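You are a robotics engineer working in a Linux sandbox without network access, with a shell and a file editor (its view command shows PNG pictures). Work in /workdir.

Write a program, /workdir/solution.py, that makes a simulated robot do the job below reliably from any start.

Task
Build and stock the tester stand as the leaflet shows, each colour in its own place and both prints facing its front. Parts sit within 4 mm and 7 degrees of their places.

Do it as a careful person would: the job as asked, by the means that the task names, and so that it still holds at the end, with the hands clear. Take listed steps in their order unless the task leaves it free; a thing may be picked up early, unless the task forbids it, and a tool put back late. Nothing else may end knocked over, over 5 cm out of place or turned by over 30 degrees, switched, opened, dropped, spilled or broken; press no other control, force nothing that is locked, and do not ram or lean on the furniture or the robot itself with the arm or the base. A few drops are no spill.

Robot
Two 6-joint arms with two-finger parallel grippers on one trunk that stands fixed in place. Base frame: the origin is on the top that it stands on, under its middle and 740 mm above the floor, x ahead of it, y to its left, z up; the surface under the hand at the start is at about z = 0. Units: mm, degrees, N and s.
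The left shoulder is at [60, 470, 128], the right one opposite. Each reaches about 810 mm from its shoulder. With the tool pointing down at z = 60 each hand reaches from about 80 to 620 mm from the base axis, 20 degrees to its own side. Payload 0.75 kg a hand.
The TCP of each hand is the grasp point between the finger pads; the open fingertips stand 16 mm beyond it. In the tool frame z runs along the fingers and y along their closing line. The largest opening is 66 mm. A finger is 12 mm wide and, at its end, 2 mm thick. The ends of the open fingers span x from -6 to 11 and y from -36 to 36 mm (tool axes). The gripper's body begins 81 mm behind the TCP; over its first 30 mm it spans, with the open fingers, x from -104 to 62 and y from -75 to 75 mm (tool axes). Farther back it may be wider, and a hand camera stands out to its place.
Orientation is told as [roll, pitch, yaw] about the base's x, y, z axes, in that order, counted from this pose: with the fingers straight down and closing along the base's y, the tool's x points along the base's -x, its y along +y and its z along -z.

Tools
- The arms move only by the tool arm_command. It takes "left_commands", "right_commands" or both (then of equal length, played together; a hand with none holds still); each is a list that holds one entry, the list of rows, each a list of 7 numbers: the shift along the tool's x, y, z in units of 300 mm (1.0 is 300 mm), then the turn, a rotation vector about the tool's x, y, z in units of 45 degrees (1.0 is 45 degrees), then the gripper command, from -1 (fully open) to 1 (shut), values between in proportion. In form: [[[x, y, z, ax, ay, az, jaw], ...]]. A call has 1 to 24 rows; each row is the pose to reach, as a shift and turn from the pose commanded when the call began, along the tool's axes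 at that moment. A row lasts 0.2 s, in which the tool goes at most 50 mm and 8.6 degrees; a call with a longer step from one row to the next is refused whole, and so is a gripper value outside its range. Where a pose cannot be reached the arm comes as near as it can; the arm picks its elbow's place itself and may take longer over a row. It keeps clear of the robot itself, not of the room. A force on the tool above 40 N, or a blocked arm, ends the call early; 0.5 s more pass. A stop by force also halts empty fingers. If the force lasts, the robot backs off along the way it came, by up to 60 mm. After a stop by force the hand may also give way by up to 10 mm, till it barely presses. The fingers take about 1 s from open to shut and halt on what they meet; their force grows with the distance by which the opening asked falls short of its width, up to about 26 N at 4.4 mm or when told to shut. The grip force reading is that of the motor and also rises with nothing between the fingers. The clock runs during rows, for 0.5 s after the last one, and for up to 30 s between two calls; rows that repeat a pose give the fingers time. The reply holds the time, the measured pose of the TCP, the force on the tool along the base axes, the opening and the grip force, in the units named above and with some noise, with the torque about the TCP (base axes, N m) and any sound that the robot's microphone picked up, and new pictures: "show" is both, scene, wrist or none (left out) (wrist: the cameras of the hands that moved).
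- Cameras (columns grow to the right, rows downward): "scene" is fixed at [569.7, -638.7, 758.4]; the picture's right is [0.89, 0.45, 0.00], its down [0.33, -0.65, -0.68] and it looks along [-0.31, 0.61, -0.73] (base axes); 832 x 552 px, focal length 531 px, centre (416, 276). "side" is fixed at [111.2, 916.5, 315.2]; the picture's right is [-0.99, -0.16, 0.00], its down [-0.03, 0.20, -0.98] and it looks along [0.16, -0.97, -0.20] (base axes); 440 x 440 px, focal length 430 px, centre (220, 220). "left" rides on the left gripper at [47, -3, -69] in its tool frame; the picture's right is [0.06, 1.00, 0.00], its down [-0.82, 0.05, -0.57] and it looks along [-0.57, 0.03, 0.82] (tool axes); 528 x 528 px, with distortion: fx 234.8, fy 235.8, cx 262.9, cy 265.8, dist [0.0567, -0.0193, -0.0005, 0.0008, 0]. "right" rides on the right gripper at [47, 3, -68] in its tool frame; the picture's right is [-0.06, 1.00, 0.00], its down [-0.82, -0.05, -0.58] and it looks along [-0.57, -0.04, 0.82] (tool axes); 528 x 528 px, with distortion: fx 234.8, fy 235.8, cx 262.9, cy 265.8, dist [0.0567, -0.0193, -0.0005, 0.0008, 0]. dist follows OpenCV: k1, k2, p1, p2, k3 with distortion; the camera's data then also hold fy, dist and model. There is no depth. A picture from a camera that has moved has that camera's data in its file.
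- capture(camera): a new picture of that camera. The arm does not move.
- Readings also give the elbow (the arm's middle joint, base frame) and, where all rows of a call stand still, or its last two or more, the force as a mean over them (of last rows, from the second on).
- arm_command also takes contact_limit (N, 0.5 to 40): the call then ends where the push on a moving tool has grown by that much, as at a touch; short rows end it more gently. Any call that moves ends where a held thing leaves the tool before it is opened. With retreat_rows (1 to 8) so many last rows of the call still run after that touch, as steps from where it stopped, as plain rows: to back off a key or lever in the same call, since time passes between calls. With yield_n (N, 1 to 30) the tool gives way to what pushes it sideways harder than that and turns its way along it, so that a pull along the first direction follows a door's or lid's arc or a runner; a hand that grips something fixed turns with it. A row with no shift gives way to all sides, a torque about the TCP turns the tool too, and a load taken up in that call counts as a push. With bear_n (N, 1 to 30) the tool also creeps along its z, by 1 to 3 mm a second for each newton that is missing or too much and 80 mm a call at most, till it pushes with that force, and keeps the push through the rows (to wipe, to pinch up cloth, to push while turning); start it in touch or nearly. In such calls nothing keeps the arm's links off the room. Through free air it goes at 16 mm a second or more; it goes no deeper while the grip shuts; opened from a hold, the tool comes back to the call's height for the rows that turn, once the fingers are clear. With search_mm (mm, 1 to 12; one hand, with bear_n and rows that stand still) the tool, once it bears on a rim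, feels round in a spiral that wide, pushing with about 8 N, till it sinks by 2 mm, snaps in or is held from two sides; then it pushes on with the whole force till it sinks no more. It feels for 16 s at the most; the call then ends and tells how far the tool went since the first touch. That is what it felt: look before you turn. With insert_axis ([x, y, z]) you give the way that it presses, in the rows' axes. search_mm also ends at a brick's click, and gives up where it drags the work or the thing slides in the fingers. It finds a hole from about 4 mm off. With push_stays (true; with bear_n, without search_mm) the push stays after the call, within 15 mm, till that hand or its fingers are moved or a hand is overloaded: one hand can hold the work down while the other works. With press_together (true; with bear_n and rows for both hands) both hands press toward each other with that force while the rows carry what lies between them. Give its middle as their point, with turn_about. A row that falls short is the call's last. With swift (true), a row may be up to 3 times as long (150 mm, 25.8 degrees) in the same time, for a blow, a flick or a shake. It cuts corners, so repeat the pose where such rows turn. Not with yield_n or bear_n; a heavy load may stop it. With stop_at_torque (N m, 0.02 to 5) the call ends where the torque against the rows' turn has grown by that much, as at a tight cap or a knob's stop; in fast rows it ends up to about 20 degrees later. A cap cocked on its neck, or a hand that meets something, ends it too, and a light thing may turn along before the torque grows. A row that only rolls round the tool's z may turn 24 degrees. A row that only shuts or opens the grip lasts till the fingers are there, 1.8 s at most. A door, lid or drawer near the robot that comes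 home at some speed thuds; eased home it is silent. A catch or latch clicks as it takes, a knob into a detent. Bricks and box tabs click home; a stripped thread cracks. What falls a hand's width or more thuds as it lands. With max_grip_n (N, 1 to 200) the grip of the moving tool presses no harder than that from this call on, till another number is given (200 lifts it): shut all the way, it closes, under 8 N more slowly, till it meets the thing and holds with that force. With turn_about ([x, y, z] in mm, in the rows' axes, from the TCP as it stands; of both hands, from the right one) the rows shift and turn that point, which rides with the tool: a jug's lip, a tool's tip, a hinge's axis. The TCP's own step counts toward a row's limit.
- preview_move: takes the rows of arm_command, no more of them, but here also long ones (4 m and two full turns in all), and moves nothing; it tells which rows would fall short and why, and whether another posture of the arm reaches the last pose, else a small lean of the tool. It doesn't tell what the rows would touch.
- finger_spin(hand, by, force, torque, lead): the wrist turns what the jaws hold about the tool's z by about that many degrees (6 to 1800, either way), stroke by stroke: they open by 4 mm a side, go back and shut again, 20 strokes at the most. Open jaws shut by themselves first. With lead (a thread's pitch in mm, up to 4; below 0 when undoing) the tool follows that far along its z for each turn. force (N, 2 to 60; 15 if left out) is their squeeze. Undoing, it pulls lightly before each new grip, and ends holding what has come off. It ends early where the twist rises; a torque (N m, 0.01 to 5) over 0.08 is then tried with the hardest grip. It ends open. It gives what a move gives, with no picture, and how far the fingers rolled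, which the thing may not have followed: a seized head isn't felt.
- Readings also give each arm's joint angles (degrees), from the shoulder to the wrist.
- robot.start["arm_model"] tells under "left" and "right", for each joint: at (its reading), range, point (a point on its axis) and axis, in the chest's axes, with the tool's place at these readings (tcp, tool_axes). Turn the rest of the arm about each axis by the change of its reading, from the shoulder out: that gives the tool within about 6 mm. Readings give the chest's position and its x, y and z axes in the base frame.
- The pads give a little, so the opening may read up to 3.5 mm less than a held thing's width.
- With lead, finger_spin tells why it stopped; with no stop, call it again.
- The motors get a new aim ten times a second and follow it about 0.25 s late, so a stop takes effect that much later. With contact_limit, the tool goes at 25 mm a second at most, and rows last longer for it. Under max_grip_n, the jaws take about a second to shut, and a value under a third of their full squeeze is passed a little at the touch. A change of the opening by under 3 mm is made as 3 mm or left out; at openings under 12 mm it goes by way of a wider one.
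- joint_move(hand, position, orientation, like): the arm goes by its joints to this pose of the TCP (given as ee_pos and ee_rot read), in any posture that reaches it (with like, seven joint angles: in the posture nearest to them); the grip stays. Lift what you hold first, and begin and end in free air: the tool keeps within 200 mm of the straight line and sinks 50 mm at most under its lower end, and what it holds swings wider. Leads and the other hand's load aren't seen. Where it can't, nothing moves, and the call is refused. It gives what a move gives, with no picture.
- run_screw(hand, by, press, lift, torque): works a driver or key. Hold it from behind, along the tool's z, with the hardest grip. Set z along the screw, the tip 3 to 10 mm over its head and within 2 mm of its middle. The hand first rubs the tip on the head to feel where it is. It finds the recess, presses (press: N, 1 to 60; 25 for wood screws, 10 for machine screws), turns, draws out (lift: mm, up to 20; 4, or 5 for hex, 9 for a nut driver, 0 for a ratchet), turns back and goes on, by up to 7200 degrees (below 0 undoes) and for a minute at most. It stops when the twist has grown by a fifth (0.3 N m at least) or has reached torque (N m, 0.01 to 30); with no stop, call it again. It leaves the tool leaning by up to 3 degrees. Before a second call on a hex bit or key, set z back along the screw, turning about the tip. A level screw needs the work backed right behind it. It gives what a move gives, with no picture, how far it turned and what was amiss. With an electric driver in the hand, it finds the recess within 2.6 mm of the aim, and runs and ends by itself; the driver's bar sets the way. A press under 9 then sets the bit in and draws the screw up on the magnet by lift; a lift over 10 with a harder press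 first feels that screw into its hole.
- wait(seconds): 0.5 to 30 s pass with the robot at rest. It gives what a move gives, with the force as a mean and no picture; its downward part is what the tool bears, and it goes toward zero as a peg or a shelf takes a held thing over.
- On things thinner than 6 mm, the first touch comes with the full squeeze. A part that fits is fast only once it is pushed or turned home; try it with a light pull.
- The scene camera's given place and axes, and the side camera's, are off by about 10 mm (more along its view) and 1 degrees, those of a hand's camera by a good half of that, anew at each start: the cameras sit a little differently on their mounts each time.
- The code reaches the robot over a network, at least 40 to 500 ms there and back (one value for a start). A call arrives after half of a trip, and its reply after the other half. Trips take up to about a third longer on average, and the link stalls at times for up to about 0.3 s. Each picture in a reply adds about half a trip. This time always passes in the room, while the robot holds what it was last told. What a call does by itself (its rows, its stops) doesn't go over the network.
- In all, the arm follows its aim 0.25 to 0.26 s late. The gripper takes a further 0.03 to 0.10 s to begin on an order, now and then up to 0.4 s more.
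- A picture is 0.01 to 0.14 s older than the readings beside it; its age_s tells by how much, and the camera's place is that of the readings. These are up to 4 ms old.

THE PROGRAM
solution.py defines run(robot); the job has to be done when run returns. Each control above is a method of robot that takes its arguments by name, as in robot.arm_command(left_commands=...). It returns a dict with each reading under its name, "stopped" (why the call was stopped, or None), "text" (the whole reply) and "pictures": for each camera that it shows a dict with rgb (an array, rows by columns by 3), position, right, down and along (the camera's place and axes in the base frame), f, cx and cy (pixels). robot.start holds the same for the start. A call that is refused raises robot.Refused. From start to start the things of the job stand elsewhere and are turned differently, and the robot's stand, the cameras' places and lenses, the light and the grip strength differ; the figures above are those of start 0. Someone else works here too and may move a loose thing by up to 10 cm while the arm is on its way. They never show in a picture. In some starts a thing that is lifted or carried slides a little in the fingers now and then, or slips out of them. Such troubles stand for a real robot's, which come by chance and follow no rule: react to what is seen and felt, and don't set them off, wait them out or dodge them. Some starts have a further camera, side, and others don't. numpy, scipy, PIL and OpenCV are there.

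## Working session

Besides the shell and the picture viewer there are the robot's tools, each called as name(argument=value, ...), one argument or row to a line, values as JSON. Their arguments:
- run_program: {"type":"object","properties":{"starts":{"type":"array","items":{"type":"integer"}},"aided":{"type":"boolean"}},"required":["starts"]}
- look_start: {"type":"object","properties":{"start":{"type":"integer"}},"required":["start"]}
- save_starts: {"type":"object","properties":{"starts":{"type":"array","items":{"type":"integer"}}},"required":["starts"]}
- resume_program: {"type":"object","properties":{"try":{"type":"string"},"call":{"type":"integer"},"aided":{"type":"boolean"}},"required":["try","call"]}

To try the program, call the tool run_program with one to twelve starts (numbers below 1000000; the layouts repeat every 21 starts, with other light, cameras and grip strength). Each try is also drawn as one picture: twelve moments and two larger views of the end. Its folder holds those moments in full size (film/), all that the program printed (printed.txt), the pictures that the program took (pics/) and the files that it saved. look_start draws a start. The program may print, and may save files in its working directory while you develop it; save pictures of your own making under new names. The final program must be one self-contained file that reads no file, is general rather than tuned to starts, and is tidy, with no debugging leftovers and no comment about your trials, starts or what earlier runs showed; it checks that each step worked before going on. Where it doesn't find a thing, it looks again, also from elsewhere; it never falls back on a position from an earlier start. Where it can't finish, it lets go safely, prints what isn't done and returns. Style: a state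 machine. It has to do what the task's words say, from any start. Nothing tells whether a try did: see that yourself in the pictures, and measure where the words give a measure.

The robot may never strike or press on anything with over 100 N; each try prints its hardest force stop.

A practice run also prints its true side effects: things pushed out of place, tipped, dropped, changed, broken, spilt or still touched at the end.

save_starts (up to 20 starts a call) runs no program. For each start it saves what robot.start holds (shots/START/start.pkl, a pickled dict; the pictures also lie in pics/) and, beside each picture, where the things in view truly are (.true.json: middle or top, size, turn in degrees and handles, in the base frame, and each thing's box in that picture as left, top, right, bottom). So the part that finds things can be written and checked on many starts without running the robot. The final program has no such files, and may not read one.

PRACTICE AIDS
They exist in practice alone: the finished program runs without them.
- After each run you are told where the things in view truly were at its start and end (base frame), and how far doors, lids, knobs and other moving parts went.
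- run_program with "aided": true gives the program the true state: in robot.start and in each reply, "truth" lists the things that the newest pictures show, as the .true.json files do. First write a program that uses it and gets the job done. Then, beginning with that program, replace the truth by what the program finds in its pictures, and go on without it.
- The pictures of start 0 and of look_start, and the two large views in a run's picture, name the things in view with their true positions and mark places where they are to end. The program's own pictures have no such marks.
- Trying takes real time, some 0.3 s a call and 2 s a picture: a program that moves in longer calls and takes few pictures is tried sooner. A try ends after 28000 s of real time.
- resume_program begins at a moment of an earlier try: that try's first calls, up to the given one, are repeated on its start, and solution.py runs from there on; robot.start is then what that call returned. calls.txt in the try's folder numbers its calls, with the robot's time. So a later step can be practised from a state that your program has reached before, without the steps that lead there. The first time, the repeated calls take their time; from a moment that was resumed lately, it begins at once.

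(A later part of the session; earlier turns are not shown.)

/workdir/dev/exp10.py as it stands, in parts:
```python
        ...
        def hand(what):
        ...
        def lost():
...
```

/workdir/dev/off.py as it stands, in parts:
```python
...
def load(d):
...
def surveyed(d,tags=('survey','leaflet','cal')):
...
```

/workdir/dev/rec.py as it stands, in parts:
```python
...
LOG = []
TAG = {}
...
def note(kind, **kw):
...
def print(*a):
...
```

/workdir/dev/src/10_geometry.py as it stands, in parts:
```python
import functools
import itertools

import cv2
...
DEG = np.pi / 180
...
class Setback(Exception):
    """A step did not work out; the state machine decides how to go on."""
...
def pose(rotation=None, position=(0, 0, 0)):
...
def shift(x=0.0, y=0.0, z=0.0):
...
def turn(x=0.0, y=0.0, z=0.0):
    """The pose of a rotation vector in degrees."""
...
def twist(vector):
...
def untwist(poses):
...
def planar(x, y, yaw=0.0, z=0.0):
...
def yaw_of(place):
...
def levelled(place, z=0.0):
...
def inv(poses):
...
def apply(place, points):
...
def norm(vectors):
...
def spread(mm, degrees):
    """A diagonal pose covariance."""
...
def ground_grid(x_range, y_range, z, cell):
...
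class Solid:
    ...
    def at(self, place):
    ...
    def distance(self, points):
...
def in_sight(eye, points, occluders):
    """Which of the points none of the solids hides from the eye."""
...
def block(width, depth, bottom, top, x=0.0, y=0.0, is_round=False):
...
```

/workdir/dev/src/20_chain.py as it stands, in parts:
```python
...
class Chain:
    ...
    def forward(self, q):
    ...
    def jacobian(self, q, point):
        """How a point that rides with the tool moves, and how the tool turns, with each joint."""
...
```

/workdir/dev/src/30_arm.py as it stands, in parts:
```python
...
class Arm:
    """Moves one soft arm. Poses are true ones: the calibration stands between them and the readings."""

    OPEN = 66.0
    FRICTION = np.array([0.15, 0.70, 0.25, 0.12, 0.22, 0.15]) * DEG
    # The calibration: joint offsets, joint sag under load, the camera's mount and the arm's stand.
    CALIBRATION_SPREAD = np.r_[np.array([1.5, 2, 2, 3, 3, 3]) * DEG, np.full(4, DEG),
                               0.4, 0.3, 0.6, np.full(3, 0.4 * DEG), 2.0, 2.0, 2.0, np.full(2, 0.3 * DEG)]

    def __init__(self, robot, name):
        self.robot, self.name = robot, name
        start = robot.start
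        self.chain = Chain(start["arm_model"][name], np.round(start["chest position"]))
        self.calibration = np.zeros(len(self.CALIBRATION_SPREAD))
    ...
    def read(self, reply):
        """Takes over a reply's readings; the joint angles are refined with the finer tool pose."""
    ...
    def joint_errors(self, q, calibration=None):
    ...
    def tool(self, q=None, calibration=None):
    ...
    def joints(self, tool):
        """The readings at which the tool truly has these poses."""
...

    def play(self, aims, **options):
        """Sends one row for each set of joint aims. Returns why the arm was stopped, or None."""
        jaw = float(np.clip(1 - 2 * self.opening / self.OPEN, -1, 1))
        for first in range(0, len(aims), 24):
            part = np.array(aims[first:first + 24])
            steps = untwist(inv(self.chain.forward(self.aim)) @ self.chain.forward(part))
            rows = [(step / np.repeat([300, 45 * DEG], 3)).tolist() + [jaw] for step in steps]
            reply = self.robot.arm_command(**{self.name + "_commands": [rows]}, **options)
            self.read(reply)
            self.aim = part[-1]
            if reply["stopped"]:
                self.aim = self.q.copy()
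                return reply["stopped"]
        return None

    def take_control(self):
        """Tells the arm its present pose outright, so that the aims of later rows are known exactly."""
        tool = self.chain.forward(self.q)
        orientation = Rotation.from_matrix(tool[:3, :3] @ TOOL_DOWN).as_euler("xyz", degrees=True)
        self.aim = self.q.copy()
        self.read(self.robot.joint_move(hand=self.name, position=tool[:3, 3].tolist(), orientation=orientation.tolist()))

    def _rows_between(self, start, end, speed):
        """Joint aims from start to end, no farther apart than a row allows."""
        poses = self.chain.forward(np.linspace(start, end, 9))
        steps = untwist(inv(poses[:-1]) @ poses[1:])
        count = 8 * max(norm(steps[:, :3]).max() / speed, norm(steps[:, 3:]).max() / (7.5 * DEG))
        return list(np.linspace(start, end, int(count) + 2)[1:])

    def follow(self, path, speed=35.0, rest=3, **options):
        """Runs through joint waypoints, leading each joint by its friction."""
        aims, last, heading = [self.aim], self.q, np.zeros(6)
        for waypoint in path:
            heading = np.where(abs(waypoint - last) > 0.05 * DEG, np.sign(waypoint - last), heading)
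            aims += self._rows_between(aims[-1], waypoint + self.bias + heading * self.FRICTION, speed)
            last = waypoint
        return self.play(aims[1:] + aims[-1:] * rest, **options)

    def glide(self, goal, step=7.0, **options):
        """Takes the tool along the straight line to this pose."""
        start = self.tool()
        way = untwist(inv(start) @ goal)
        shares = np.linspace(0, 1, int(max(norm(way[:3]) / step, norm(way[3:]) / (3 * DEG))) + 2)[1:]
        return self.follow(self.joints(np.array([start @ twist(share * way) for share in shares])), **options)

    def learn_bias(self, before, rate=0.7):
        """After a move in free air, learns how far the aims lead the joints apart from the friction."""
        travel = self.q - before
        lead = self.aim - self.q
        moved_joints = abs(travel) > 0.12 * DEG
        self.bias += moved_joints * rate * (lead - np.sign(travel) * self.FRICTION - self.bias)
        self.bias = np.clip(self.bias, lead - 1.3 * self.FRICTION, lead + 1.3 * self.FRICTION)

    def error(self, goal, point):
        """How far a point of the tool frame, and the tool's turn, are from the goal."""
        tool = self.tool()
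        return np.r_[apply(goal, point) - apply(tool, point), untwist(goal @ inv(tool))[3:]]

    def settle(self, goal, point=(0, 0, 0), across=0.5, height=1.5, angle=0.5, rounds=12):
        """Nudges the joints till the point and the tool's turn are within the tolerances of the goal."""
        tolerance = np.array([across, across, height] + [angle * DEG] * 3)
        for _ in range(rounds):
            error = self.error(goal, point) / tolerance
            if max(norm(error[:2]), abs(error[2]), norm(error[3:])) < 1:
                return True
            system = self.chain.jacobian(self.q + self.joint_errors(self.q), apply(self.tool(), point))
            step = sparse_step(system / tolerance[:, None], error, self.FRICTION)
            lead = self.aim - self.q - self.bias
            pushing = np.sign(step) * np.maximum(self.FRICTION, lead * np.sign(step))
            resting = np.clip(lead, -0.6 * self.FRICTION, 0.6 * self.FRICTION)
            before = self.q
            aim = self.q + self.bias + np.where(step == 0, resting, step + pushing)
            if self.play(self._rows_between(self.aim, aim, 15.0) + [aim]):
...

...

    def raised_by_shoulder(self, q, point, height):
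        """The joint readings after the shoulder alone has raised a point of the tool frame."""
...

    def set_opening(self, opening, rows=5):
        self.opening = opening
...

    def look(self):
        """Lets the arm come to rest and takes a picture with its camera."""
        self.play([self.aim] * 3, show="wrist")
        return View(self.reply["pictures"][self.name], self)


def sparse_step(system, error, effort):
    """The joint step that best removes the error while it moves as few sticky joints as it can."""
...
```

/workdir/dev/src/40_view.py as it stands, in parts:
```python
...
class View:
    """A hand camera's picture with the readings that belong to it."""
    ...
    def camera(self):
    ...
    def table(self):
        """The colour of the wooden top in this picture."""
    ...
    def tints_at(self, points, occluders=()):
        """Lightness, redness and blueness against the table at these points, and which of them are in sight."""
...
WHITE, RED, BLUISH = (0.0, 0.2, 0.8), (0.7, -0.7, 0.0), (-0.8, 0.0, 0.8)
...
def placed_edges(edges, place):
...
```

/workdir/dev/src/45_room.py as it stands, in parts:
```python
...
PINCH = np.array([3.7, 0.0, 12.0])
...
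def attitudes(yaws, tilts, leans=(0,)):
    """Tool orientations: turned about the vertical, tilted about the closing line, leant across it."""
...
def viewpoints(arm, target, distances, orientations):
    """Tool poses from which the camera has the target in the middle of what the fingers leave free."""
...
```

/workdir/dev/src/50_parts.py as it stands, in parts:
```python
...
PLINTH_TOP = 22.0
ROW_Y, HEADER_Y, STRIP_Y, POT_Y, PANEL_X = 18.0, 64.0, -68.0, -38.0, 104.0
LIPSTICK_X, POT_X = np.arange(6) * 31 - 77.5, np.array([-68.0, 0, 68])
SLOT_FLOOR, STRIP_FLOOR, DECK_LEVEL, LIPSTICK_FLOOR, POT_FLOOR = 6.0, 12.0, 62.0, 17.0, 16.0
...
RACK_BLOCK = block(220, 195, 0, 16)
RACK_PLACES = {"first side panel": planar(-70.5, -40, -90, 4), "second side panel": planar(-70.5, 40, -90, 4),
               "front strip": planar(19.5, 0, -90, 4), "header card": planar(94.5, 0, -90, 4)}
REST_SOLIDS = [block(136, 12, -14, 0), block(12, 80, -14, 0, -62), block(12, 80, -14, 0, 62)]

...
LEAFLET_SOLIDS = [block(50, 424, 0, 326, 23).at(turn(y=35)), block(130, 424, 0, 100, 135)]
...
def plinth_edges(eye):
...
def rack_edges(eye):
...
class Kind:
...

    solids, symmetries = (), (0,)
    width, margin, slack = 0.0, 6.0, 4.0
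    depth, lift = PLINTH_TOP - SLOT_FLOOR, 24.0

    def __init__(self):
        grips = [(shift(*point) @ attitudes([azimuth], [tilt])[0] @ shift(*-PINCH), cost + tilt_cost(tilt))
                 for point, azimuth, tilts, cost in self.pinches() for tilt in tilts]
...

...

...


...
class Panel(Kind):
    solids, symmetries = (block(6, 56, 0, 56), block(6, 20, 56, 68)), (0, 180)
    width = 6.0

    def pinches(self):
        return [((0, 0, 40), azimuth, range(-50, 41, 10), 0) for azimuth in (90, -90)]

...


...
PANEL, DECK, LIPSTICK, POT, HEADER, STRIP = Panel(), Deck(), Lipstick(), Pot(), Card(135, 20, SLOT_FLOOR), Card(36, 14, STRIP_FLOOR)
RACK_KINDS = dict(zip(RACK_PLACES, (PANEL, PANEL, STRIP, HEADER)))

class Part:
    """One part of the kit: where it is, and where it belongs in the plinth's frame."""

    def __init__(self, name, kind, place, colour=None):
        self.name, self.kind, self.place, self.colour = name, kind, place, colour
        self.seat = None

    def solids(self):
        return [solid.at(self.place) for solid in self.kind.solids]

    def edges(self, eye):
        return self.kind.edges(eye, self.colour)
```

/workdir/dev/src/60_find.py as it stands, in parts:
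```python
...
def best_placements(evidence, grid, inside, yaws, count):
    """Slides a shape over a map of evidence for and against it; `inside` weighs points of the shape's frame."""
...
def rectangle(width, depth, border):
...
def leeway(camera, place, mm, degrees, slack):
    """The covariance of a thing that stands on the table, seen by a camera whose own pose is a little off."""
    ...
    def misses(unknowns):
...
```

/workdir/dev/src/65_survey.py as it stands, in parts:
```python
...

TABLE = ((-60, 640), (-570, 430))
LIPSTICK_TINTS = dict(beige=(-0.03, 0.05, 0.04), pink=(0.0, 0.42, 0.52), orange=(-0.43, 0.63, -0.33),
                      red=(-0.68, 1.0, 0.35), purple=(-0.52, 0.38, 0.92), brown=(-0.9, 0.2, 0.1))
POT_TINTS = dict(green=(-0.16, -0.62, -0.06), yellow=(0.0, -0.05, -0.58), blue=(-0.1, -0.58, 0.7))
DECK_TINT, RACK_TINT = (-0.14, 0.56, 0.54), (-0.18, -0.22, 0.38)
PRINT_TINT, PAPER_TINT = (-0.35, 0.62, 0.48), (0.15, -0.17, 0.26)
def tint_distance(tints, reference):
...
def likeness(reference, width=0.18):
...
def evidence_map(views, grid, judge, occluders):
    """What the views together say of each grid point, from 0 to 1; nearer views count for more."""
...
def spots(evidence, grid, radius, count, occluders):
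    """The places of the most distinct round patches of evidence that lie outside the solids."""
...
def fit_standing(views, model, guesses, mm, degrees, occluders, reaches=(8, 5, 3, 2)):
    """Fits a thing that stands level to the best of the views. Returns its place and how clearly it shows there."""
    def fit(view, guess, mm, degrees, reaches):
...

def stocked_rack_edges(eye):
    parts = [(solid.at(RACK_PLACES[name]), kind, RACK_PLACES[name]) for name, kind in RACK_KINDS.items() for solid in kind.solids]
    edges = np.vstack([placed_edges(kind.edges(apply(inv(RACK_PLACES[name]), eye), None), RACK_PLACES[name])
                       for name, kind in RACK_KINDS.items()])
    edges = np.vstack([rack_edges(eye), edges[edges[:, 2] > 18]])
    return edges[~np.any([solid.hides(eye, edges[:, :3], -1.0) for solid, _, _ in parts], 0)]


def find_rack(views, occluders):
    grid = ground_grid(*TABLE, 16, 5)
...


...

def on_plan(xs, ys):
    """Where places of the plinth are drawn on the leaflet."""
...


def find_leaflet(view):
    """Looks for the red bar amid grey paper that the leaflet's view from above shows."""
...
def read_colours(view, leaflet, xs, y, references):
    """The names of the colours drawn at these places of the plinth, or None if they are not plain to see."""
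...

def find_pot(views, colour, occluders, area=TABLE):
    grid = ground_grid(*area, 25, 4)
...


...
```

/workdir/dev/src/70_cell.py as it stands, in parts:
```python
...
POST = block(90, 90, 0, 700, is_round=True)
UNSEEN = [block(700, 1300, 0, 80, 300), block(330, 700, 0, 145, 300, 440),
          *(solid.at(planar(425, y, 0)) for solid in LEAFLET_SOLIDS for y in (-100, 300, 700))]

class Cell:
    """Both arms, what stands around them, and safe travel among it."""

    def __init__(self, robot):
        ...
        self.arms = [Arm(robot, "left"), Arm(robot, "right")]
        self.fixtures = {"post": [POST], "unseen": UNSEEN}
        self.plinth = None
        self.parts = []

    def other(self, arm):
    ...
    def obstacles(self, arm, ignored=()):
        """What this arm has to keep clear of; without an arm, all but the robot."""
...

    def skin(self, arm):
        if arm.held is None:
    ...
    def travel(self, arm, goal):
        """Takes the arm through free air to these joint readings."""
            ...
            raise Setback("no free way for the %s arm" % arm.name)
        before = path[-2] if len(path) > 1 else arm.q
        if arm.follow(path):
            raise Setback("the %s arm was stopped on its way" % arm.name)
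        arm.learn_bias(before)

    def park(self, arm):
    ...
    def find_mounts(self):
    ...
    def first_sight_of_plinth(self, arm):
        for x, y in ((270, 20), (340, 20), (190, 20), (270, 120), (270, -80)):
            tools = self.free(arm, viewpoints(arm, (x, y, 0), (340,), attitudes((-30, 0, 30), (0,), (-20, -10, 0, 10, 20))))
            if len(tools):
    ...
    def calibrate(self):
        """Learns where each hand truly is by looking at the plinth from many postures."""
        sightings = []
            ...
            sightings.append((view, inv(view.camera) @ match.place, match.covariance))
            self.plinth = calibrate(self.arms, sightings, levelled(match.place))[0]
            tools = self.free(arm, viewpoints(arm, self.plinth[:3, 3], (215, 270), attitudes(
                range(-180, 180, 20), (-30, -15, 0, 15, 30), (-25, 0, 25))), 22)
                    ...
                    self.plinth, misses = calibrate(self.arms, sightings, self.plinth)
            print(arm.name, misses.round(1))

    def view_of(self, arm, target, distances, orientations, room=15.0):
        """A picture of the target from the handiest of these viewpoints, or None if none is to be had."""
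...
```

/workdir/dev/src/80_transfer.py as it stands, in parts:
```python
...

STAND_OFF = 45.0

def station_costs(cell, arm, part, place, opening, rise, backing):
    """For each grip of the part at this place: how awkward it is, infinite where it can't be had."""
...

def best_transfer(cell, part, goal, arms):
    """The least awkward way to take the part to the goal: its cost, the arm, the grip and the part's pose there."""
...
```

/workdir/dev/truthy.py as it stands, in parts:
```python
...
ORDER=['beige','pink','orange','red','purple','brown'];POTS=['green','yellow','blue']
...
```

```bash
cd /workdir && python3 - <<'E'
def sub(f,a,b):
    s=open(f).read(); assert a in s,(f,a); open(f,'w').write(s.replace(a,b,1))
def cut(f,a,b,new):
    s=open(f).read(); i=s.index(a); j=s.index(b,i) if b else len(s); open(f,'w').write(s[:i]+new+s[j:])
f='dev/src/10_geometry.py'
sub(f,'import functools','import enum\nimport functools')
sub(f,'import itertools\n','import itertools\n')
f='dev/src/30_arm.py'
sub(f,'''    FRICTION = np.array([0.15, 0.70, 0.25, 0.12, 0.22, 0.15]) * DEG
''','''    # By how much an aim has to lead each joint: against its load, and against its friction, which grows with the load.
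    SAG = np.array([0, -1.0, -0.8, 0, 0, 0]) * DEG
    FRICTION = np.array([0.10, 0.16, 0.33, 0.20, 0.17, 0.12]) * DEG
    LOAD_FRICTION = np.array([0, 0.5, 0, 0, 0, 0]) * DEG
''')
cut(f,'    def play(','    def take_control','''    def friction(self, q):
        return self.FRICTION + self.LOAD_FRICTION * abs(self.chain.load(q))

    def aim_for(self, q, heading=0.0):
        """The aims under which the joints come to rest at these readings when they arrive with this heading."""
        return q + self.bias + self.SAG * self.chain.load(q) + heading * self.friction(q)

    def holds(self):
        return self.held is not None and self.gap > 0.8 * self.held.kind.width - 2

    def held_place(self):
        return self.tool() @ inv(self.grip)

    def play(self, aims, **options):
        """Sends one row for each set of joint aims."""
        jaw = float(np.clip(1 - 2 * self.opening / self.OPEN, -1, 1))
        for first in range(0, len(aims), 24):
            part = np.array(aims[first:first + 24])
            steps = untwist(inv(self.chain.forward(self.aim)) @ self.chain.forward(part))
            rows = [(step / np.repeat([300, 45 * DEG], 3)).tolist() + [jaw] for step in steps]
            self.read(self.robot.arm_command(**{self.name + "_commands": [rows]}, **options))
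            self.aim = part[-1]
            if self.reply["stopped"]:
                self.aim = self.q.copy()
                raise Setback("the %s arm was stopped: %s" % (self.name, self.reply["stopped"]))
        if self.held is not None and not self.holds():
            raise Setback("the %s has left the fingers" % self.held.name)

''')
cut(f,'    def _rows_between','    def error(','''    def _rows_between(self, start, end, speed):
        """Joint aims from start to end, no farther apart than a row allows."""
        poses = self.chain.forward(np.linspace(start, end, 9))
        steps = untwist(inv(poses[:-1]) @ poses[1:])
        count = 8 * max(norm(steps[:, :3]).max() / speed, norm(steps[:, 3:]).max() / (7.5 * DEG))
        return list(np.linspace(start, end, int(count) + 2)[1:])

    def _ease_to(self, aim, rows=4):
        self.play(list(np.linspace(self.aim, aim, max(rows, len(self._rows_between(self.aim, aim, 10))) + 1)[1:]) + [aim] * 2)

    def _learn_bias(self, heading):
        self.bias += 0.3 * abs(heading) * np.clip(self.aim - self.aim_for(self.q, heading), -0.3 * DEG, 0.3 * DEG)

    def follow(self, path, speed=35.0, rest=3, is_free=True):
        """Runs through joint waypoints, leading each joint by its friction."""
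        aims, last, heading = [self.aim], self.q, np.zeros(6)
        for waypoint in path:
            is_moving = abs(waypoint - last) > 0.05 * DEG
            heading = np.where(is_moving, np.sign(waypoint - last), heading)
            aims += self._rows_between(aims[-1], self.aim_for(waypoint, heading), speed)
            last = waypoint
        before = self.q
        self.play(aims[1:] + aims[-1:] * rest)
        if is_free:
            self._learn_bias(heading * ((self.q - before) * heading > 0.4 * DEG))

    def glide(self, goal, step=7.0, **options):
        """Takes the tool along the straight line to this pose."""
        start = self.tool()
        way = untwist(inv(start) @ goal)
        shares = np.linspace(0, 1, int(max(norm(way[:3]) / step, norm(way[3:]) / (3 * DEG))) + 2)[1:]
        self.follow(self.joints(np.array([start @ twist(share * way) for share in shares])), **options)

''')
cut(f,'    def settle(','    def raised_by_shoulder','''    def settle(self, goal, point, across, height, angle, rounds):
        """Nudges the joints till the point and the tool's turn are within the tolerances of the goal."""
        for done in range(rounds):
            tolerance = np.array([across, across, height] + [angle * DEG] * 3) * (1 + 0.6 * done / rounds)
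            error = self.error(goal, point) / tolerance
            if max(norm(error[:2]), abs(error[2]), norm(error[3:])) < 1:
                return
            system = self.chain.jacobian(self.q + self.joint_errors(self.q), apply(self.tool(), point))
            friction, lead = self.friction(self.q), self.aim - self.aim_for(self.q)
            step = sparse_step(system / tolerance[:, None], error, friction)
            pushing = np.sign(step) * np.maximum(friction, lead * np.sign(step))
            resting = np.clip(lead, -0.6 * friction, 0.6 * friction)
            before = self.q
            self._ease_to(self.aim_for(self.q) + np.where(step == 0, resting, step + pushing))
            self._learn_bias(np.sign(step) * ((self.q - before) * np.sign(step) > 0.12 * DEG))

    def relax(self):
        """Stops pushing against whatever the hand touches."""
        self._ease_to(self.aim_for(self.q), 2)

''')
sub(f,'''    def set_opening(''','''    def lower_by_shoulder(self, point, depth):
        """Lowers a point of the tool frame while friction holds all other joints still, which keeps it on a sure arc."""
        resting = np.clip((self.aim - self.aim_for(self.q)) / self.friction(self.q), -0.3, 0.3)
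        resting[1] = 1
        self._ease_to(self.aim_for(self.raised_by_shoulder(self.q, point, -depth), resting), 5)

    def set_opening(''')
sub(f,'''        return View(self.reply["pictures"][self.name], self)''','''        return View(self.reply["pictures"][self.name], self)''')

f='dev/src/50_parts.py'
sub(f,'''    solids, symmetries = (), (0,)
    width, margin, slack = 0.0, 6.0, 4.0
    depth, lift = PLINTH_TOP - SLOT_FLOOR, 24.0
''','''    solids, symmetries = (), (0,)
    # The width between the pads, and the room beside each of them when they come and when they leave.
    width, margin, slack = 0.0, 6.0, 4.0
    # How deep the part sinks into its place, and how much its sideways offset in a picture of the hand counts.
    depth, sway = PLINTH_TOP - SLOT_FLOOR, 0.5
''')
sub(f,'''    width = 6.0

''','''    width, sway = 6.0, 0.0

''')
cut(f,'class Part:',None,'''class Part:
    """One part of the kit. Its place is in the base frame, None while it is lost.

    Its seat is where it belongs and its socket where it sits now, if it does, both in the plinth's frame.
    """

    def __init__(self, name, kind, place=None, colour=None, seat=None):
        self.name, self.kind, self.place, self.colour, self.seat = name, kind, place, colour, seat
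        self.socket = None
        self.last_seen = None
        self.setbacks = 0

    @property
    def is_seated(self):
        return self.socket is not None and norm(self.socket[:3, 3] - self.seat[:3, 3]) < 6

    def solids(self, place=None):
        place = self.place if place is None else place
        return [] if place is None else [solid.at(place) for solid in self.kind.solids]

    def edges(self, eye):
        return self.kind.edges(eye, self.colour)


def group_edges(eye, base_edges, members, shown):
    """The edges of a base and of the shown parts on it that the parts, given with their poses on it, leave in sight."""
    groups = [(None, base_edges)] + [(part, placed_edges(part.edges(apply(inv(place), eye)), place))
                                     for part, place in members if part.kind in shown]
    return np.vstack([edges[in_sight(eye, edges[:, :3], [solid for part, place in members if part is not owner
                                                         for solid in part.solids(place)])] for owner, edges in groups])
''')

f='dev/src/65_survey.py'
sub(f,'TABLE = ((-60, 640), (-570, 430))','TABLE = ((-70, 640), (-560, 430))\nCLEAR = 0.44')
cut(f,'def stocked_rack_edges','def find_rack','''def stocked_rack_edges(eye):
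    members = [(Part(name, kind), RACK_PLACES[name]) for name, kind in RACK_KINDS.items()]
    edges = group_edges(eye, rack_edges(eye), members, RACK_KINDS.values())
    return edges[(edges[:, 2] > 18) | (edges[:, 9:12] == BLUISH).all(1)]


''')
cut(f,'def find_rack','def on_plan','''def clearest(fits):
    """The place of the clearest of these fits, if it is clear enough."""
    place, clarity = max(fits, key=lambda fit: fit[1], default=(None, 0))
    return place if clarity > CLEAR else None


def find_rack(views, occluders):
    grid = ground_grid(*TABLE, 16, 5)
    evidence = evidence_map(views, grid, likeness(RACK_TINT), occluders) - 0.15
    guess = best_placements(evidence, grid, rectangle(220, 195, 20), np.arange(0, 180, 5), 1)[0]
    return clearest(fit_standing(views, stocked_rack_edges, [guess @ planar(x, 0, yaw) for x in (0, 12, -12)], 10, 4,
                                 occluders, (16, 10, 6, 3, 2)) for yaw in (0, 90, 180, 270))


def with_print_in_front(views, card, occluders):
    """The card's pose, turned round if need be so that its -y face is the printed one."""
    def redness(place):
        points = apply(place, [(x, -2, card.kind.height * share) for x in range(-70, 71, 20) for share in (0.6, 0.75, 0.9)])
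        facing = [view for view in views if apply(inv(place), view.camera[:3, 3])[1] < -60]
        seen = [tints[valid, 1] for tints, valid in (view.tints_at(points, occluders) for view in facing) if valid.any()]
        return np.median(np.concatenate(seen)) if seen else PRINT_TINT[1] / 3
    return max((card.place, card.place @ turn(z=180)), key=redness)


def find_deck(views, occluders, area, heights):
    grid = ground_grid(*area, heights[0] + 6, 4)
    evidence = evidence_map(views, grid, likeness(DECK_TINT), occluders) - 0.15
    guesses = best_placements(evidence, grid, rectangle(232, 56, 12), np.arange(0, 180, 3), 2)
    return clearest(fit_standing(views, Part("deck", DECK).edges, [shift(z=height) @ guess], 6, 3, occluders, (12, 8, 5, 3, 2))
                    for guess in guesses for height in heights)


def find_stand(views, model, occluders, area):
    """Searches for the plinth with all that already stands on it."""
    grid = ground_grid(*area, PLINTH_TOP, 4)
    evidence = evidence_map(views, grid, lambda tints: likeness(PAPER_TINT, 0.25)(tints) + likeness(DECK_TINT)(tints), occluders) - 0.3
    guesses = best_placements(evidence, grid, rectangle(232, 154, 20), np.arange(0, 180, 5), 3)
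    return clearest(fit_standing(views, model, [guess @ planar(0, y, yaw) for y in (0, 14, -14)], 12, 5, occluders, (20, 12, 7, 4, 2))
                    for guess in guesses for yaw in (0, 180))


''')
cut(f,'def find_pot',None,'''def find_pot(views, pot, occluders, area):
    grid = ground_grid(*area, 25, 4)
    evidence = evidence_map(views, grid, likeness(POT_TINTS[pot.colour]), occluders)
    return clearest(fit_standing(views, pot.edges, [guess], 5, 0.1, occluders) for guess in spots(evidence, grid, 20, 2, occluders))


def lipstick_colour(views, place, occluders):
    """The name of the colour of the cap at this place, if it has one of the kit's."""
    points = apply(place, [(x, y, z) for x in (-3, 3) for y in (-3, 3) for z in (42, 52, 62, 70)])
    near = [view for view in views if norm(view.camera[:3, 3] - points[0]) < 500]
    seen = [tints[valid] for tints, valid in (view.tints_at(points, occluders) for view in near) if valid.any()]
    if not seen:
        return None
    distances = {name: tint_distance(np.median(np.vstack(seen), 0), tint) for name, tint in LIPSTICK_TINTS.items()}
    return min(distances, key=distances.get) if min(distances.values()) < 0.4 else None


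def find_lipsticks(views, occluders, area):
    """The places of the standing lipsticks by their colours."""
    grid = ground_grid(*area, 7, 3)
    evidence = evidence_map(views, grid, darkness, occluders)
    model = Part("lipstick", LIPSTICK).edges
    fits = [fit_standing(views, model, [guess @ turn(z=yaw) for yaw in (0, 30, 60)], 5, 15, occluders)
            for guess in spots(evidence, grid, 10, 20, occluders)]
    places = []
    for place, clarity in sorted(fits, key=lambda fit: -fit[1]):
        if clarity > CLEAR + 0.03 and all(norm(place[:2, 3] - other[:2, 3]) > 19 for other in places):
            places.append(place)
    solids = [LIPSTICK.solids[0].at(place) for place in places]
    return {lipstick_colour(views, places[k], occluders + solids[:k] + solids[k + 1:]): places[k] for k in reversed(range(len(places)))}
''')

f='dev/src/70_cell.py'
sub(f,'''        self.fixtures = {"post": [POST], "unseen": UNSEEN}
''','''        bases = [block(230, 230, 0, 70, *arm.chain.shoulder[:2], is_round=True) for arm in self.arms]
        self.fixtures = {"robot": POST + bases, "beyond": BEYOND, "unseen parts": UNSEEN_PARTS, "leaflet": UNSEEN_LEAFLET}
''')
cut(f,'POST = ','class Cell','''POST = [block(90, 90, 0, 700, is_round=True), block(130, 130, 0, 60, is_round=True)]
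BEYOND = [block(500, 400, 0, 145, 400, 660)]
# Until the parts and the leaflet have been found, the arms keep clear of all the room where they might be.
UNSEEN_PARTS = [block(700, 1300, 0, 80, 300), block(330, 700, 0, 145, 300, 440)]
UNSEEN_LEAFLET = [solid.at(planar(425, y, 0)) for solid in LEAFLET_SOLIDS for y in (-140, 280, 700)]


''')
sub(f,'''        before = path[-2] if len(path) > 1 else arm.q
        if arm.follow(path):
            raise Setback("the %s arm was stopped on its way" % arm.name)
        arm.learn_bias(before)
''','''        arm.follow(path)
''')
sub(f,'''            print(arm.name, misses.round(1))
''','''            if sum(sighting[0].arm is arm and miss < 4 for sighting, miss in zip(sightings, misses)) < 5:
                raise Setback("too few clear views of the plinth from the %s hand" % arm.name)
''')
sub(f,'''            self.plinth = calibrate(self.arms, sightings, levelled(match.place))[0]
''','''            self.plinth, misses = calibrate(self.arms, sightings, levelled(match.place))
''')
sub(f,'''        for x, y in ((270, 20), (340, 20), (190, 20), (270, 120), (270, -80)):
''','''        known = [] if self.plinth is None else [self.plinth[:2, 3]]
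        for x, y in known + [(250, 20), (150, 20), (340, 20), (250, 120), (250, -80), (150, 120), (150, -80)]:
''')
sub(f,'''    def skin(self, arm):''','''    def occluders(self, ignored=()):
        """The solids that are known to stand in the way of a view."""
        return [solid for solid in self.obstacles(None, ignored) if solid not in UNSEEN_PARTS + UNSEEN_LEAFLET]

    def skin(self, arm):''')
open(f,'a').write('''
    def views_around(self, target, count, distances=(250, 310), first_yaw=0):
        """Pictures of the target from as many sides, taken by whichever empty hand gets there."""
        views = []
        for yaw in (first_yaw + np.array([0, 120, 240, 60, 180, 300])):
            orientations = attitudes((yaw - 20, yaw, yaw + 20), (-20, 0, 20), (-15, 0, 15))
            for arm in sorted(self.arms, key=lambda arm: norm(arm.chain.shoulder - target)):
                if len(views) < count and arm.held is None and arm.reaches(viewpoints(arm, target, distances, orientations)).any():
                    self.park(self.other(arm))
                    view = self.view_of(arm, target, distances, orientations)
                    if view:
                        views.append(view)
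                        break
        return views

    def stand_edges(self, eye):
        members = [(part, part.socket) for part in self.parts if part.socket is not None]
        return group_edges(eye, plinth_edges(eye), members, (DECK, POT))

    def move_plinth(self, place):
        self.plinth = levelled(place)
        for part in self.parts:
            if part.socket is not None:
                part.place = self.plinth @ part.socket

    def track_plinth(self, view):
        """The plinth's pose as this view has it, small errors of the arm included; None if it is not where it was."""
        occluders = [solid for part in self.parts if part.socket is None for solid in part.solids()]
        for mm, degrees, reaches in ((2, 0.5, (8, 5, 3, 2, 2)), (8, 3, (24, 16, 10, 6, 3, 2))):
            match = match_edges(view, view.camera, self.stand_edges, self.plinth,
                                leeway(view.camera, self.plinth, mm, degrees, (1, 0.3)), reaches, occluders)
            if match.clarity > CLEAR or match.count < 20:
                if match.count > 70:
                    self.move_plinth(match.place)
                return match.place
        return None
''')

f='dev/src/80_transfer.py'
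sub(f,'STAND_OFF = 45.0','STAND_OFF, LIFT = 45.0, 28.0')
cut(f,'def best_transfer',None,'''class Transfer:
    """One trip of a part: how awkward it is, the arm, its grip, and the goal in the plinth's frame or on the table."""

    def __init__(self, cost=np.inf, arm=None, grip=None, goal=None, socket=None):
        self.cost, self.arm, self.grip, self.goal, self.socket = cost, arm, grip, goal, socket


def best_transfer(cell, part, start, goal, is_socket):
    """The least awkward way to take the part from the start to the goal."""
    kind, best = part.kind, Transfer()
    for arm in cell.arms:
        taking = kind.grip_costs + station_costs(cell, arm, part, start, kind.width + 2 * kind.margin, LIFT, STAND_OFF)
        if np.isfinite(taking).any():
            leaving = station_costs(cell, arm, part, goal, kind.width + 2 * kind.slack, kind.depth + 12, 20)
            costs = taking + leaving[kind.turned_grips]
            turning, grip = np.unravel_index(costs.argmin(), costs.shape)
            if costs.min() < best.cost:
                turned = goal @ turn(z=kind.symmetries[turning])
                best = Transfer(costs.min(), arm, kind.grips[grip], turned, inv(cell.plinth) @ turned if is_socket else None)
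    return best


def free_spots(cell, part, near):
    """Places on the table with room all round for the part, the nearest first."""
    points = ground_grid((80, 441), (-340, 301), 10, 40).reshape(-1, 3)
    room = np.min([solid.distance(points) for solid in cell.occluders((part,))], 0)
    points = points[room > 45 + norm(part.kind.solids[0].half[:2])]
    return [planar(*point[:2]) for point in sorted(points, key=lambda point: norm(point - near))]


def halfway_stops(cell, part):
    """Where the part can be left standing, to be taken up again with another grip or by the other hand."""
    if part.kind is PANEL:
        return [(cell.plinth @ other.seat, True) for other in cell.parts
                if other.kind is PANEL and other is not part and other.socket is None and part.socket is None]
    if part.kind in (POT, LIPSTICK):
        return [(spot, False) for spot in free_spots(cell, part, (part.place[:3, 3] + cell.plinth[:3, 3]) / 2)[:24:2]]
    return []


def plan_transfer(cell, part):
    """The next trip of the part: to its seat, or to a halfway stop if that is much handier."""
    seat = cell.plinth @ part.seat
    best = best_transfer(cell, part, part.place, seat, True)
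    least = best.cost
    for stop, is_socket in halfway_stops(cell, part) if least > 14 else ():
        first = best_transfer(cell, part, part.place, stop, is_socket)
        if first.cost + 6 < least:
            cost = first.cost + 6 + best_transfer(cell, part, first.goal, seat, True).cost
            if cost < least:
                best, least = first, cost
    return best


# ---------------------------------------------------------------- putting a part in

def correct_grip(view, arm, may_have_pivoted):
    """Takes over what the picture shows of how the part has slid, or pivoted, between the pads."""
    match = find_in_hand(view, arm, (0, -3, 3, 6, 9, 12), (0, -6, 6, -12, 12, -18, 18) if may_have_pivoted else (0,))
    if match.clarity > CLEAR:
        change = untwist(arm.grip @ match.place)
        shares = np.full(6, 1.0 if norm(change[3:]) > 3 * DEG else arm.held.kind.sway)
        shares[2] = abs(change[2]) > 2.5
        arm.grip = inv(twist(shares * change)) @ arm.grip


def sink(arm, goal, mouth):
    """Pushes the held part gently down into its place. Returns how far it has stayed above the bottom.

    The goal is its pose at the bottom; the mouth is the same pose as the opening at the top has it.
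    """
    kind = arm.held.kind
    reach = max(kind.solids[0].half[:2])

    def offset():
        return untwist(inv(goal) @ arm.held_place())

    arm.lower_by_shoulder(inv(arm.grip)[:3, 3], offset()[2] - max(kind.depth - 6.5, 0))
    stalls, before = 0, np.inf
    for _ in range(30):
        left = offset()[2]
        stalls = stalls + 1 if before - left < 1.5 else 0
        has_entered, before = left < kind.depth - 3.5, left
        if left < 1.0 or stalls > (1 if left < 2.2 else 4 if has_entered else 3):
            break
        line = twist(np.clip((left - 5) / (kind.depth - 5), 0, 1) * untwist(inv(goal) @ mouth))
        if has_entered and stalls:
            line = twist(0.6 * untwist(inv(line) @ twist(offset())) * [1, 1, 0, 0, 0, 1]) @ line
        push = 9 + 1.5 * stalls if has_entered else 6
        target = shift(z=max(left - push, -3.5 - stalls)) @ goal @ line
        wiggle = []
        if stalls:
            radius = 0.5 + 0.5 * stalls
            swing = 0 if kind is POT else min(radius / reach / DEG, 1.5)
            wiggle = [planar(radius * np.cos(angle), radius * np.sin(angle), swing * np.sin(1.5 * angle))
                      for angle in np.arange(1, 7) * np.pi / 3 + stalls]
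            arm.follow(arm.joints(target @ np.array(wiggle + [np.eye(4)]) @ arm.grip), rest=1, is_free=False)
        else:
            arm.glide(target @ arm.grip, 5, rest=1, is_free=False)
    return offset()[2]


def find_seated(view, part, place, occluders):
    """Fits a part that should sit at this place, but may have stayed above it."""
    covariance = spread((1.0, 1.0, 3.0), (2, 2, 2))
    matches = [match_edges(view, view.camera, part.edges, place, covariance, (5, 3, 2, 2), occluders, start=shift(z=height) @ place)
               for height in (0, 5, 10)]
    return max(matches, key=lambda match: match.clarity - 0.008 * abs(match.place[2, 3] - place[2, 3]))
''')
sub(f,"        wiggle = []\n","")
E
cat > dev/src/90_job.py <<'E'


# ---------------------------------------------------------------- the job

class State(enum.Enum):
    CALIBRATE = enum.auto()
    READ_LEAFLET = enum.auto()
    SURVEY = enum.auto()
    CHOOSE = enum.auto()
    SEARCH = enum.auto()
    APPROACH = enum.auto()
    GRASP = enum.auto()
    CARRY = enum.auto()
    FIND_STAND = enum.auto()
    ALIGN = enum.auto()
    INSERT = enum.auto()
    RELEASE = enum.auto()
    VERIFY = enum.auto()
    RECOVER = enum.auto()
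    INSPECT = enum.auto()
    FINISH = enum.auto()
    END = enum.auto()


SURVEY_SPOTS = dict(right=[(400, -130), (440, -270), (420, -420), (280, -400), (260, -250), (240, -90), (80, -110), (60, -270)],
                    left=[(70, 130), (210, 230), (340, 230), (400, 90)])
MOST_SETBACKS = 8


def area_around(point, radius):
    return tuple((max(low, middle - radius), min(high, middle + radius)) for (low, high), middle in zip(TABLE, point))


class Job:
    """The state machine: each state has a method of its name, which returns the next state."""

    def __init__(self, robot):
        self.robot, self.cell = robot, Cell(robot)
        self.views = []
        self.part = self.transfer = None
        self.failed_state = None
        self.setbacks = self.rounds = self.insertions = self.inspections = 0
        self.goal = self.mouth = None

    def run(self):
        state = State.CALIBRATE
        while state is not State.END:
            try:
                state = getattr(self, state.name.lower())()
            except (Setback, self.robot.Refused) as setback:
                print("%s: %s" % (state.name.lower().replace("_", " "), setback))
                state = self.after_setback(state)

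    def after_setback(self, state):
        counter = self.part or self
        counter.setbacks += 1
        if counter.setbacks > MOST_SETBACKS:
            return State.FINISH
        return State.RECOVER if self.part else state

    # ------------------------------------------------------------ getting to know the scene

    def calibrate(self):
        for arm in self.cell.arms:
            arm.take_control()
        self.cell.find_mounts()
        self.views = self.cell.calibrate()
        return State.READ_LEAFLET

    def read_leaflet(self):
        """Finds the leaflet and reads from it which colour goes where."""
        cell = self.cell
        for x, y in ((500, -120), (500, -240), (500, 0), (470, 120), (470, -60), (530, -180)):
            arm = cell.arms[y < 60]
            cell.park(cell.other(arm))
            view = cell.view_of(arm, (x, y, 50), (280, 320), attitudes((-20, 0, 20), (-25, -10)))
            match = view and find_leaflet(view)
            if match and match.clarity > 0.6:
                lipsticks = read_colours(view, match.place, LIPSTICK_X, ROW_Y, LIPSTICK_TINTS)
                pots = read_colours(view, match.place, POT_X, POT_Y, POT_TINTS)
                if lipsticks and pots:
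                    cell.fixtures["leaflet"] = [solid.at(levelled(match.place)) for solid in LEAFLET_SOLIDS]
                    cell.parts = kit(lipsticks, pots)
                    self.views.append(view)
                    return State.SURVEY
        raise Setback("the leaflet is not to be read")

    def survey(self):
        """Looks over the table, from other sides in each further round, till all parts are found."""
        cell = self.cell
        yaw = (0, 50, -50, 100, -100)[self.rounds % 5]
        self.rounds += 1
        for arm in reversed(cell.arms):
            cell.park(cell.other(arm))
            for spot in SURVEY_SPOTS[arm.name]:
                for steps in ((0,), (-12, 0, 12), (-25, 0, 25)):
                    view = cell.view_of(arm, (*spot, 0), (330,), attitudes(yaw + 1.5 * np.array(steps), steps, steps))
                    if view:
                        self.views.append(view)
                        break
        self.locate(cell.parts, self.views, TABLE)
        missing = [part.name for part in cell.parts if part.place is None]
        if missing:
            self.views = self.views[-30:]
            raise Setback("not found yet: " + ", ".join(missing))
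        del cell.fixtures["unseen parts"]
        self.views = []
        self.order_panels()
        return State.CHOOSE

    def locate(self, parts, views, area):
        """Looks in these views for those of the parts whose places are not known."""
        cell = self.cell
        parts = [part for part in parts if part.place is None]
        if any(part.name in RACK_PLACES for part in parts):
            self.locate_in_rack([part for part in parts if part.name in RACK_PLACES], views)
        for part in parts:
            if part.kind is DECK:
                part.place = find_deck(views, cell.occluders(), area, (REST_HEIGHT,))
                if part.place is not None:
                    cell.fixtures["rest"] = [solid.at(part.place) for solid in REST_SOLIDS]
        for part in parts:
            if part.kind is POT:
                part.place = find_pot(views, part, cell.occluders(), area)
        lipsticks = [part for part in parts if part.kind is LIPSTICK]
        found = find_lipsticks(views, cell.occluders(), area) if lipsticks else {}
        for part in lipsticks:
            part.place = found.get(part.colour)

    def locate_in_rack(self, parts, views):
        cell = self.cell
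        rack = find_rack(views, cell.occluders())
        if rack is not None:
            cell.fixtures["rack"] = [RACK_BLOCK.at(rack)]
            for part in parts:
                part.place = rack @ RACK_PLACES[part.name]
            for part in parts:
                if isinstance(part.kind, Card):
                    part.place = with_print_in_front(views, part, cell.occluders((part,)))

    def order_panels(self):
        """The seat that is harder to reach is filled first, so that the other can serve as a halfway stop."""
        cell = self.cell
        first, second = cell.parts[:2]
        costs = [best_transfer(cell, first, first.place, cell.plinth @ part.seat, True).cost for part in (first, second)]
        if costs[1] > costs[0]:
            first.seat, second.seat = second.seat, first.seat

    # ------------------------------------------------------------ taking a part

    def choose(self):
        """Takes on the leaflet's next step and plans how to do it."""
        self.transfer = None
        self.part = next((part for part in self.cell.parts if not part.is_seated), None)
        if self.part is None:
            return State.INSPECT
        if self.part.place is None:
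            return State.SEARCH
        transfer = plan_transfer(self.cell, self.part)
        if transfer.arm is None:
            self.lose_track()
            raise Setback("no grip takes the %s to its seat" % self.part.name)
        self.transfer, self.insertions = transfer, 0
        return State.APPROACH

    def lose_track(self):
        self.part.last_seen = self.part.place[:3, 3] * [1, 1, 0]
        self.part.place = self.part.socket = None

    def search(self):
        """Looks for a part that is not where it was: first near there, then farther off."""
        cell, part = self.cell, self.part
        cell.fixtures["unseen parts"] = UNSEEN_PARTS[:1]
        views = []
        for offsets, radius in ((((0, 0),), 150), (((130, 0), (-130, 0), (0, 130), (0, -130)), 350)):
            for offset in offsets:
                views += cell.views_around(part.last_seen + (*offset, 0), 4 - len(offsets) // 2, first_yaw=37 * part.setbacks)
            self.locate([part], views, area_around(part.last_seen, radius))
            if part.place is not None:
                del cell.fixtures["unseen parts"]
                return State.CHOOSE
        raise Setback("the %s is not to be found" % part.name)

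    def approach(self):
        """Brings the open fingers round the part, aiming anew by a picture at each stage."""
        cell, part, arm, grip = self.cell, self.part, self.transfer.arm, self.transfer.grip
        cell.park(cell.other(arm))
        arm.opening = part.kind.width + 2 * part.kind.margin
        cell.travel(arm, arm.joints(part.place @ grip @ shift(z=-STAND_OFF - 10)))
        self.sight_part(3.0, (10, 7, 5, 3, 2, 2))
        for backing in (36 if part.kind is PANEL else 26, 0):
            goal = part.place @ grip @ shift(z=-backing)
            arm.glide(goal)
            arm.settle(goal, PINCH, 1.2, 2.0, 1.0, 5)
            moved_by = self.sight_part(1.0, (5, 3, 2, 2))
        if moved_by > 1.5:
            arm.settle(part.place @ grip, PINCH, 1.2, 2.0, 1.0, 5)
        return State.GRASP

    def sight_part(self, slack, reaches):
        """Checks in a new picture that the part is still there, and corrects its place. Returns by how much."""
        part, arm = self.part, self.transfer.arm
        view = arm.look()
        match = match_edges(view, view.camera, part.edges, part.place, leeway(view.camera, part.place, slack, slack, (0.5, 0.2)),
                            reaches, self.cell.obstacles(arm, (part,)))
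        if match.clarity < CLEAR - 0.04:
            self.lose_track()
            raise Setback("the %s is not where it was" % part.name)
        before = part.place
        part.place = levelled(match.place @ inv(before)) @ before
        part.place[:2, 3] = match.place[:2, 3]
        return norm(part.place[:2, 3] - before[:2, 3])

    def grasp(self):
        part, arm, grip = self.part, self.transfer.arm, self.transfer.grip
        arm.set_opening(0, 7)
        if abs(arm.gap + 1.2 - part.kind.width) > 2.2:
            self.lose_track()
            raise Setback("the fingers have not closed on the %s" % part.name)
        # The pads centre the part between them, but do not shift it along their faces.
        miss = untwist(inv(part.place @ grip @ shift(*PINCH)) @ arm.tool() @ shift(*PINCH)) * [1, 0, 1, 0, 1, 0]
        arm.held, arm.grip = part, grip @ shift(*PINCH) @ twist(miss) @ shift(*-PINCH)
        part.socket = None
        arm.glide(shift(z=LIFT) @ arm.tool(), is_free=False)
        return State.CARRY

    # ------------------------------------------------------------ putting it in

    def carry(self):
        cell, transfer, arm = self.cell, self.transfer, self.transfer.arm
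        self.goal = self.mouth = transfer.goal if transfer.socket is None else cell.plinth @ transfer.socket
        cell.travel(arm, arm.joints(shift(z=self.part.kind.depth + 24) @ self.goal @ arm.grip))
        return State.INSERT if transfer.socket is None else State.ALIGN

    def find_stand(self):
        """Looks for the plinth where it has been moved to."""
        cell, arm = self.cell, self.transfer.arm
        cell.fixtures["unseen parts"] = [block(500, 500, 0, 145 if self.part.kind is STRIP else 95).at(cell.plinth)]
        cell.park(arm)
        views = cell.views_around(cell.plinth[:3, 3], 3, (310, 360), 37 * self.part.setbacks)
        hidden = [solid for part in cell.parts if part.socket is None and part is not arm.held for solid in part.solids()]
        place = find_stand(views, cell.stand_edges, hidden, area_around(cell.plinth[:3, 3], 300))
        del cell.fixtures["unseen parts"]
        if place is None:
            raise Setback("the plinth is not to be found")
        cell.move_plinth(place)
        cell.park(cell.other(arm))
        return State.CARRY if arm.held else State.CHOOSE

    def align(self):
        """Brings the part just above its opening, aiming anew by a picture at each stage."""
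        cell, part, arm = self.cell, self.part, self.transfer.arm
        for is_first in (True, False):
            view = arm.look()
            if is_first:
                correct_grip(view, arm, self.insertions > 0)
            part.place = arm.held_place()
            plinth = cell.track_plinth(view)
            if plinth is None:
                part.setbacks += 1
                return State.FIND_STAND if part.setbacks <= MOST_SETBACKS else State.FINISH
            self.goal = plinth @ self.transfer.socket
            self.mouth = self.through_deck(view, plinth) if part.kind is LIPSTICK else self.goal
            foot = inv(arm.grip)[:3, 3]
            hover = arm.tool(arm.raised_by_shoulder(arm.joints(shift(z=part.kind.depth - 1) @ self.mouth @ arm.grip), foot, 8))
            if is_first:
                arm.glide(shift(z=8) @ hover)
                arm.glide(hover)
                arm.settle(hover, foot, 1.5, 2.0, 0.8, 4)
            else:
                arm.settle(hover, foot, 0.6, 2.0, 0.45, 10)
        return State.INSERT

    def through_deck(self, view, plinth):
        """The goal as the deck's hole has it; the deck has some play on its tabs."""
        deck = next(part for part in self.cell.parts if part.kind is DECK)
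        match = match_edges(view, view.camera, deck.edges, plinth @ deck.socket, spread((1.0, 0.7, 0.5), (0.5, 0.3, 0.4)),
                            (6, 4, 3, 2, 2), [solid for part in self.cell.parts if part is not deck for solid in part.solids()])
        place = match.place if match.clarity > CLEAR else plinth @ deck.socket
        nominal = min((deck.seat @ turn(z=angle) for angle in DECK.symmetries), key=lambda seat: abs(seat - deck.socket).sum())
        return place @ inv(nominal) @ self.transfer.socket

    def insert(self):
        part, arm = self.part, self.transfer.arm
        self.insertions += 1
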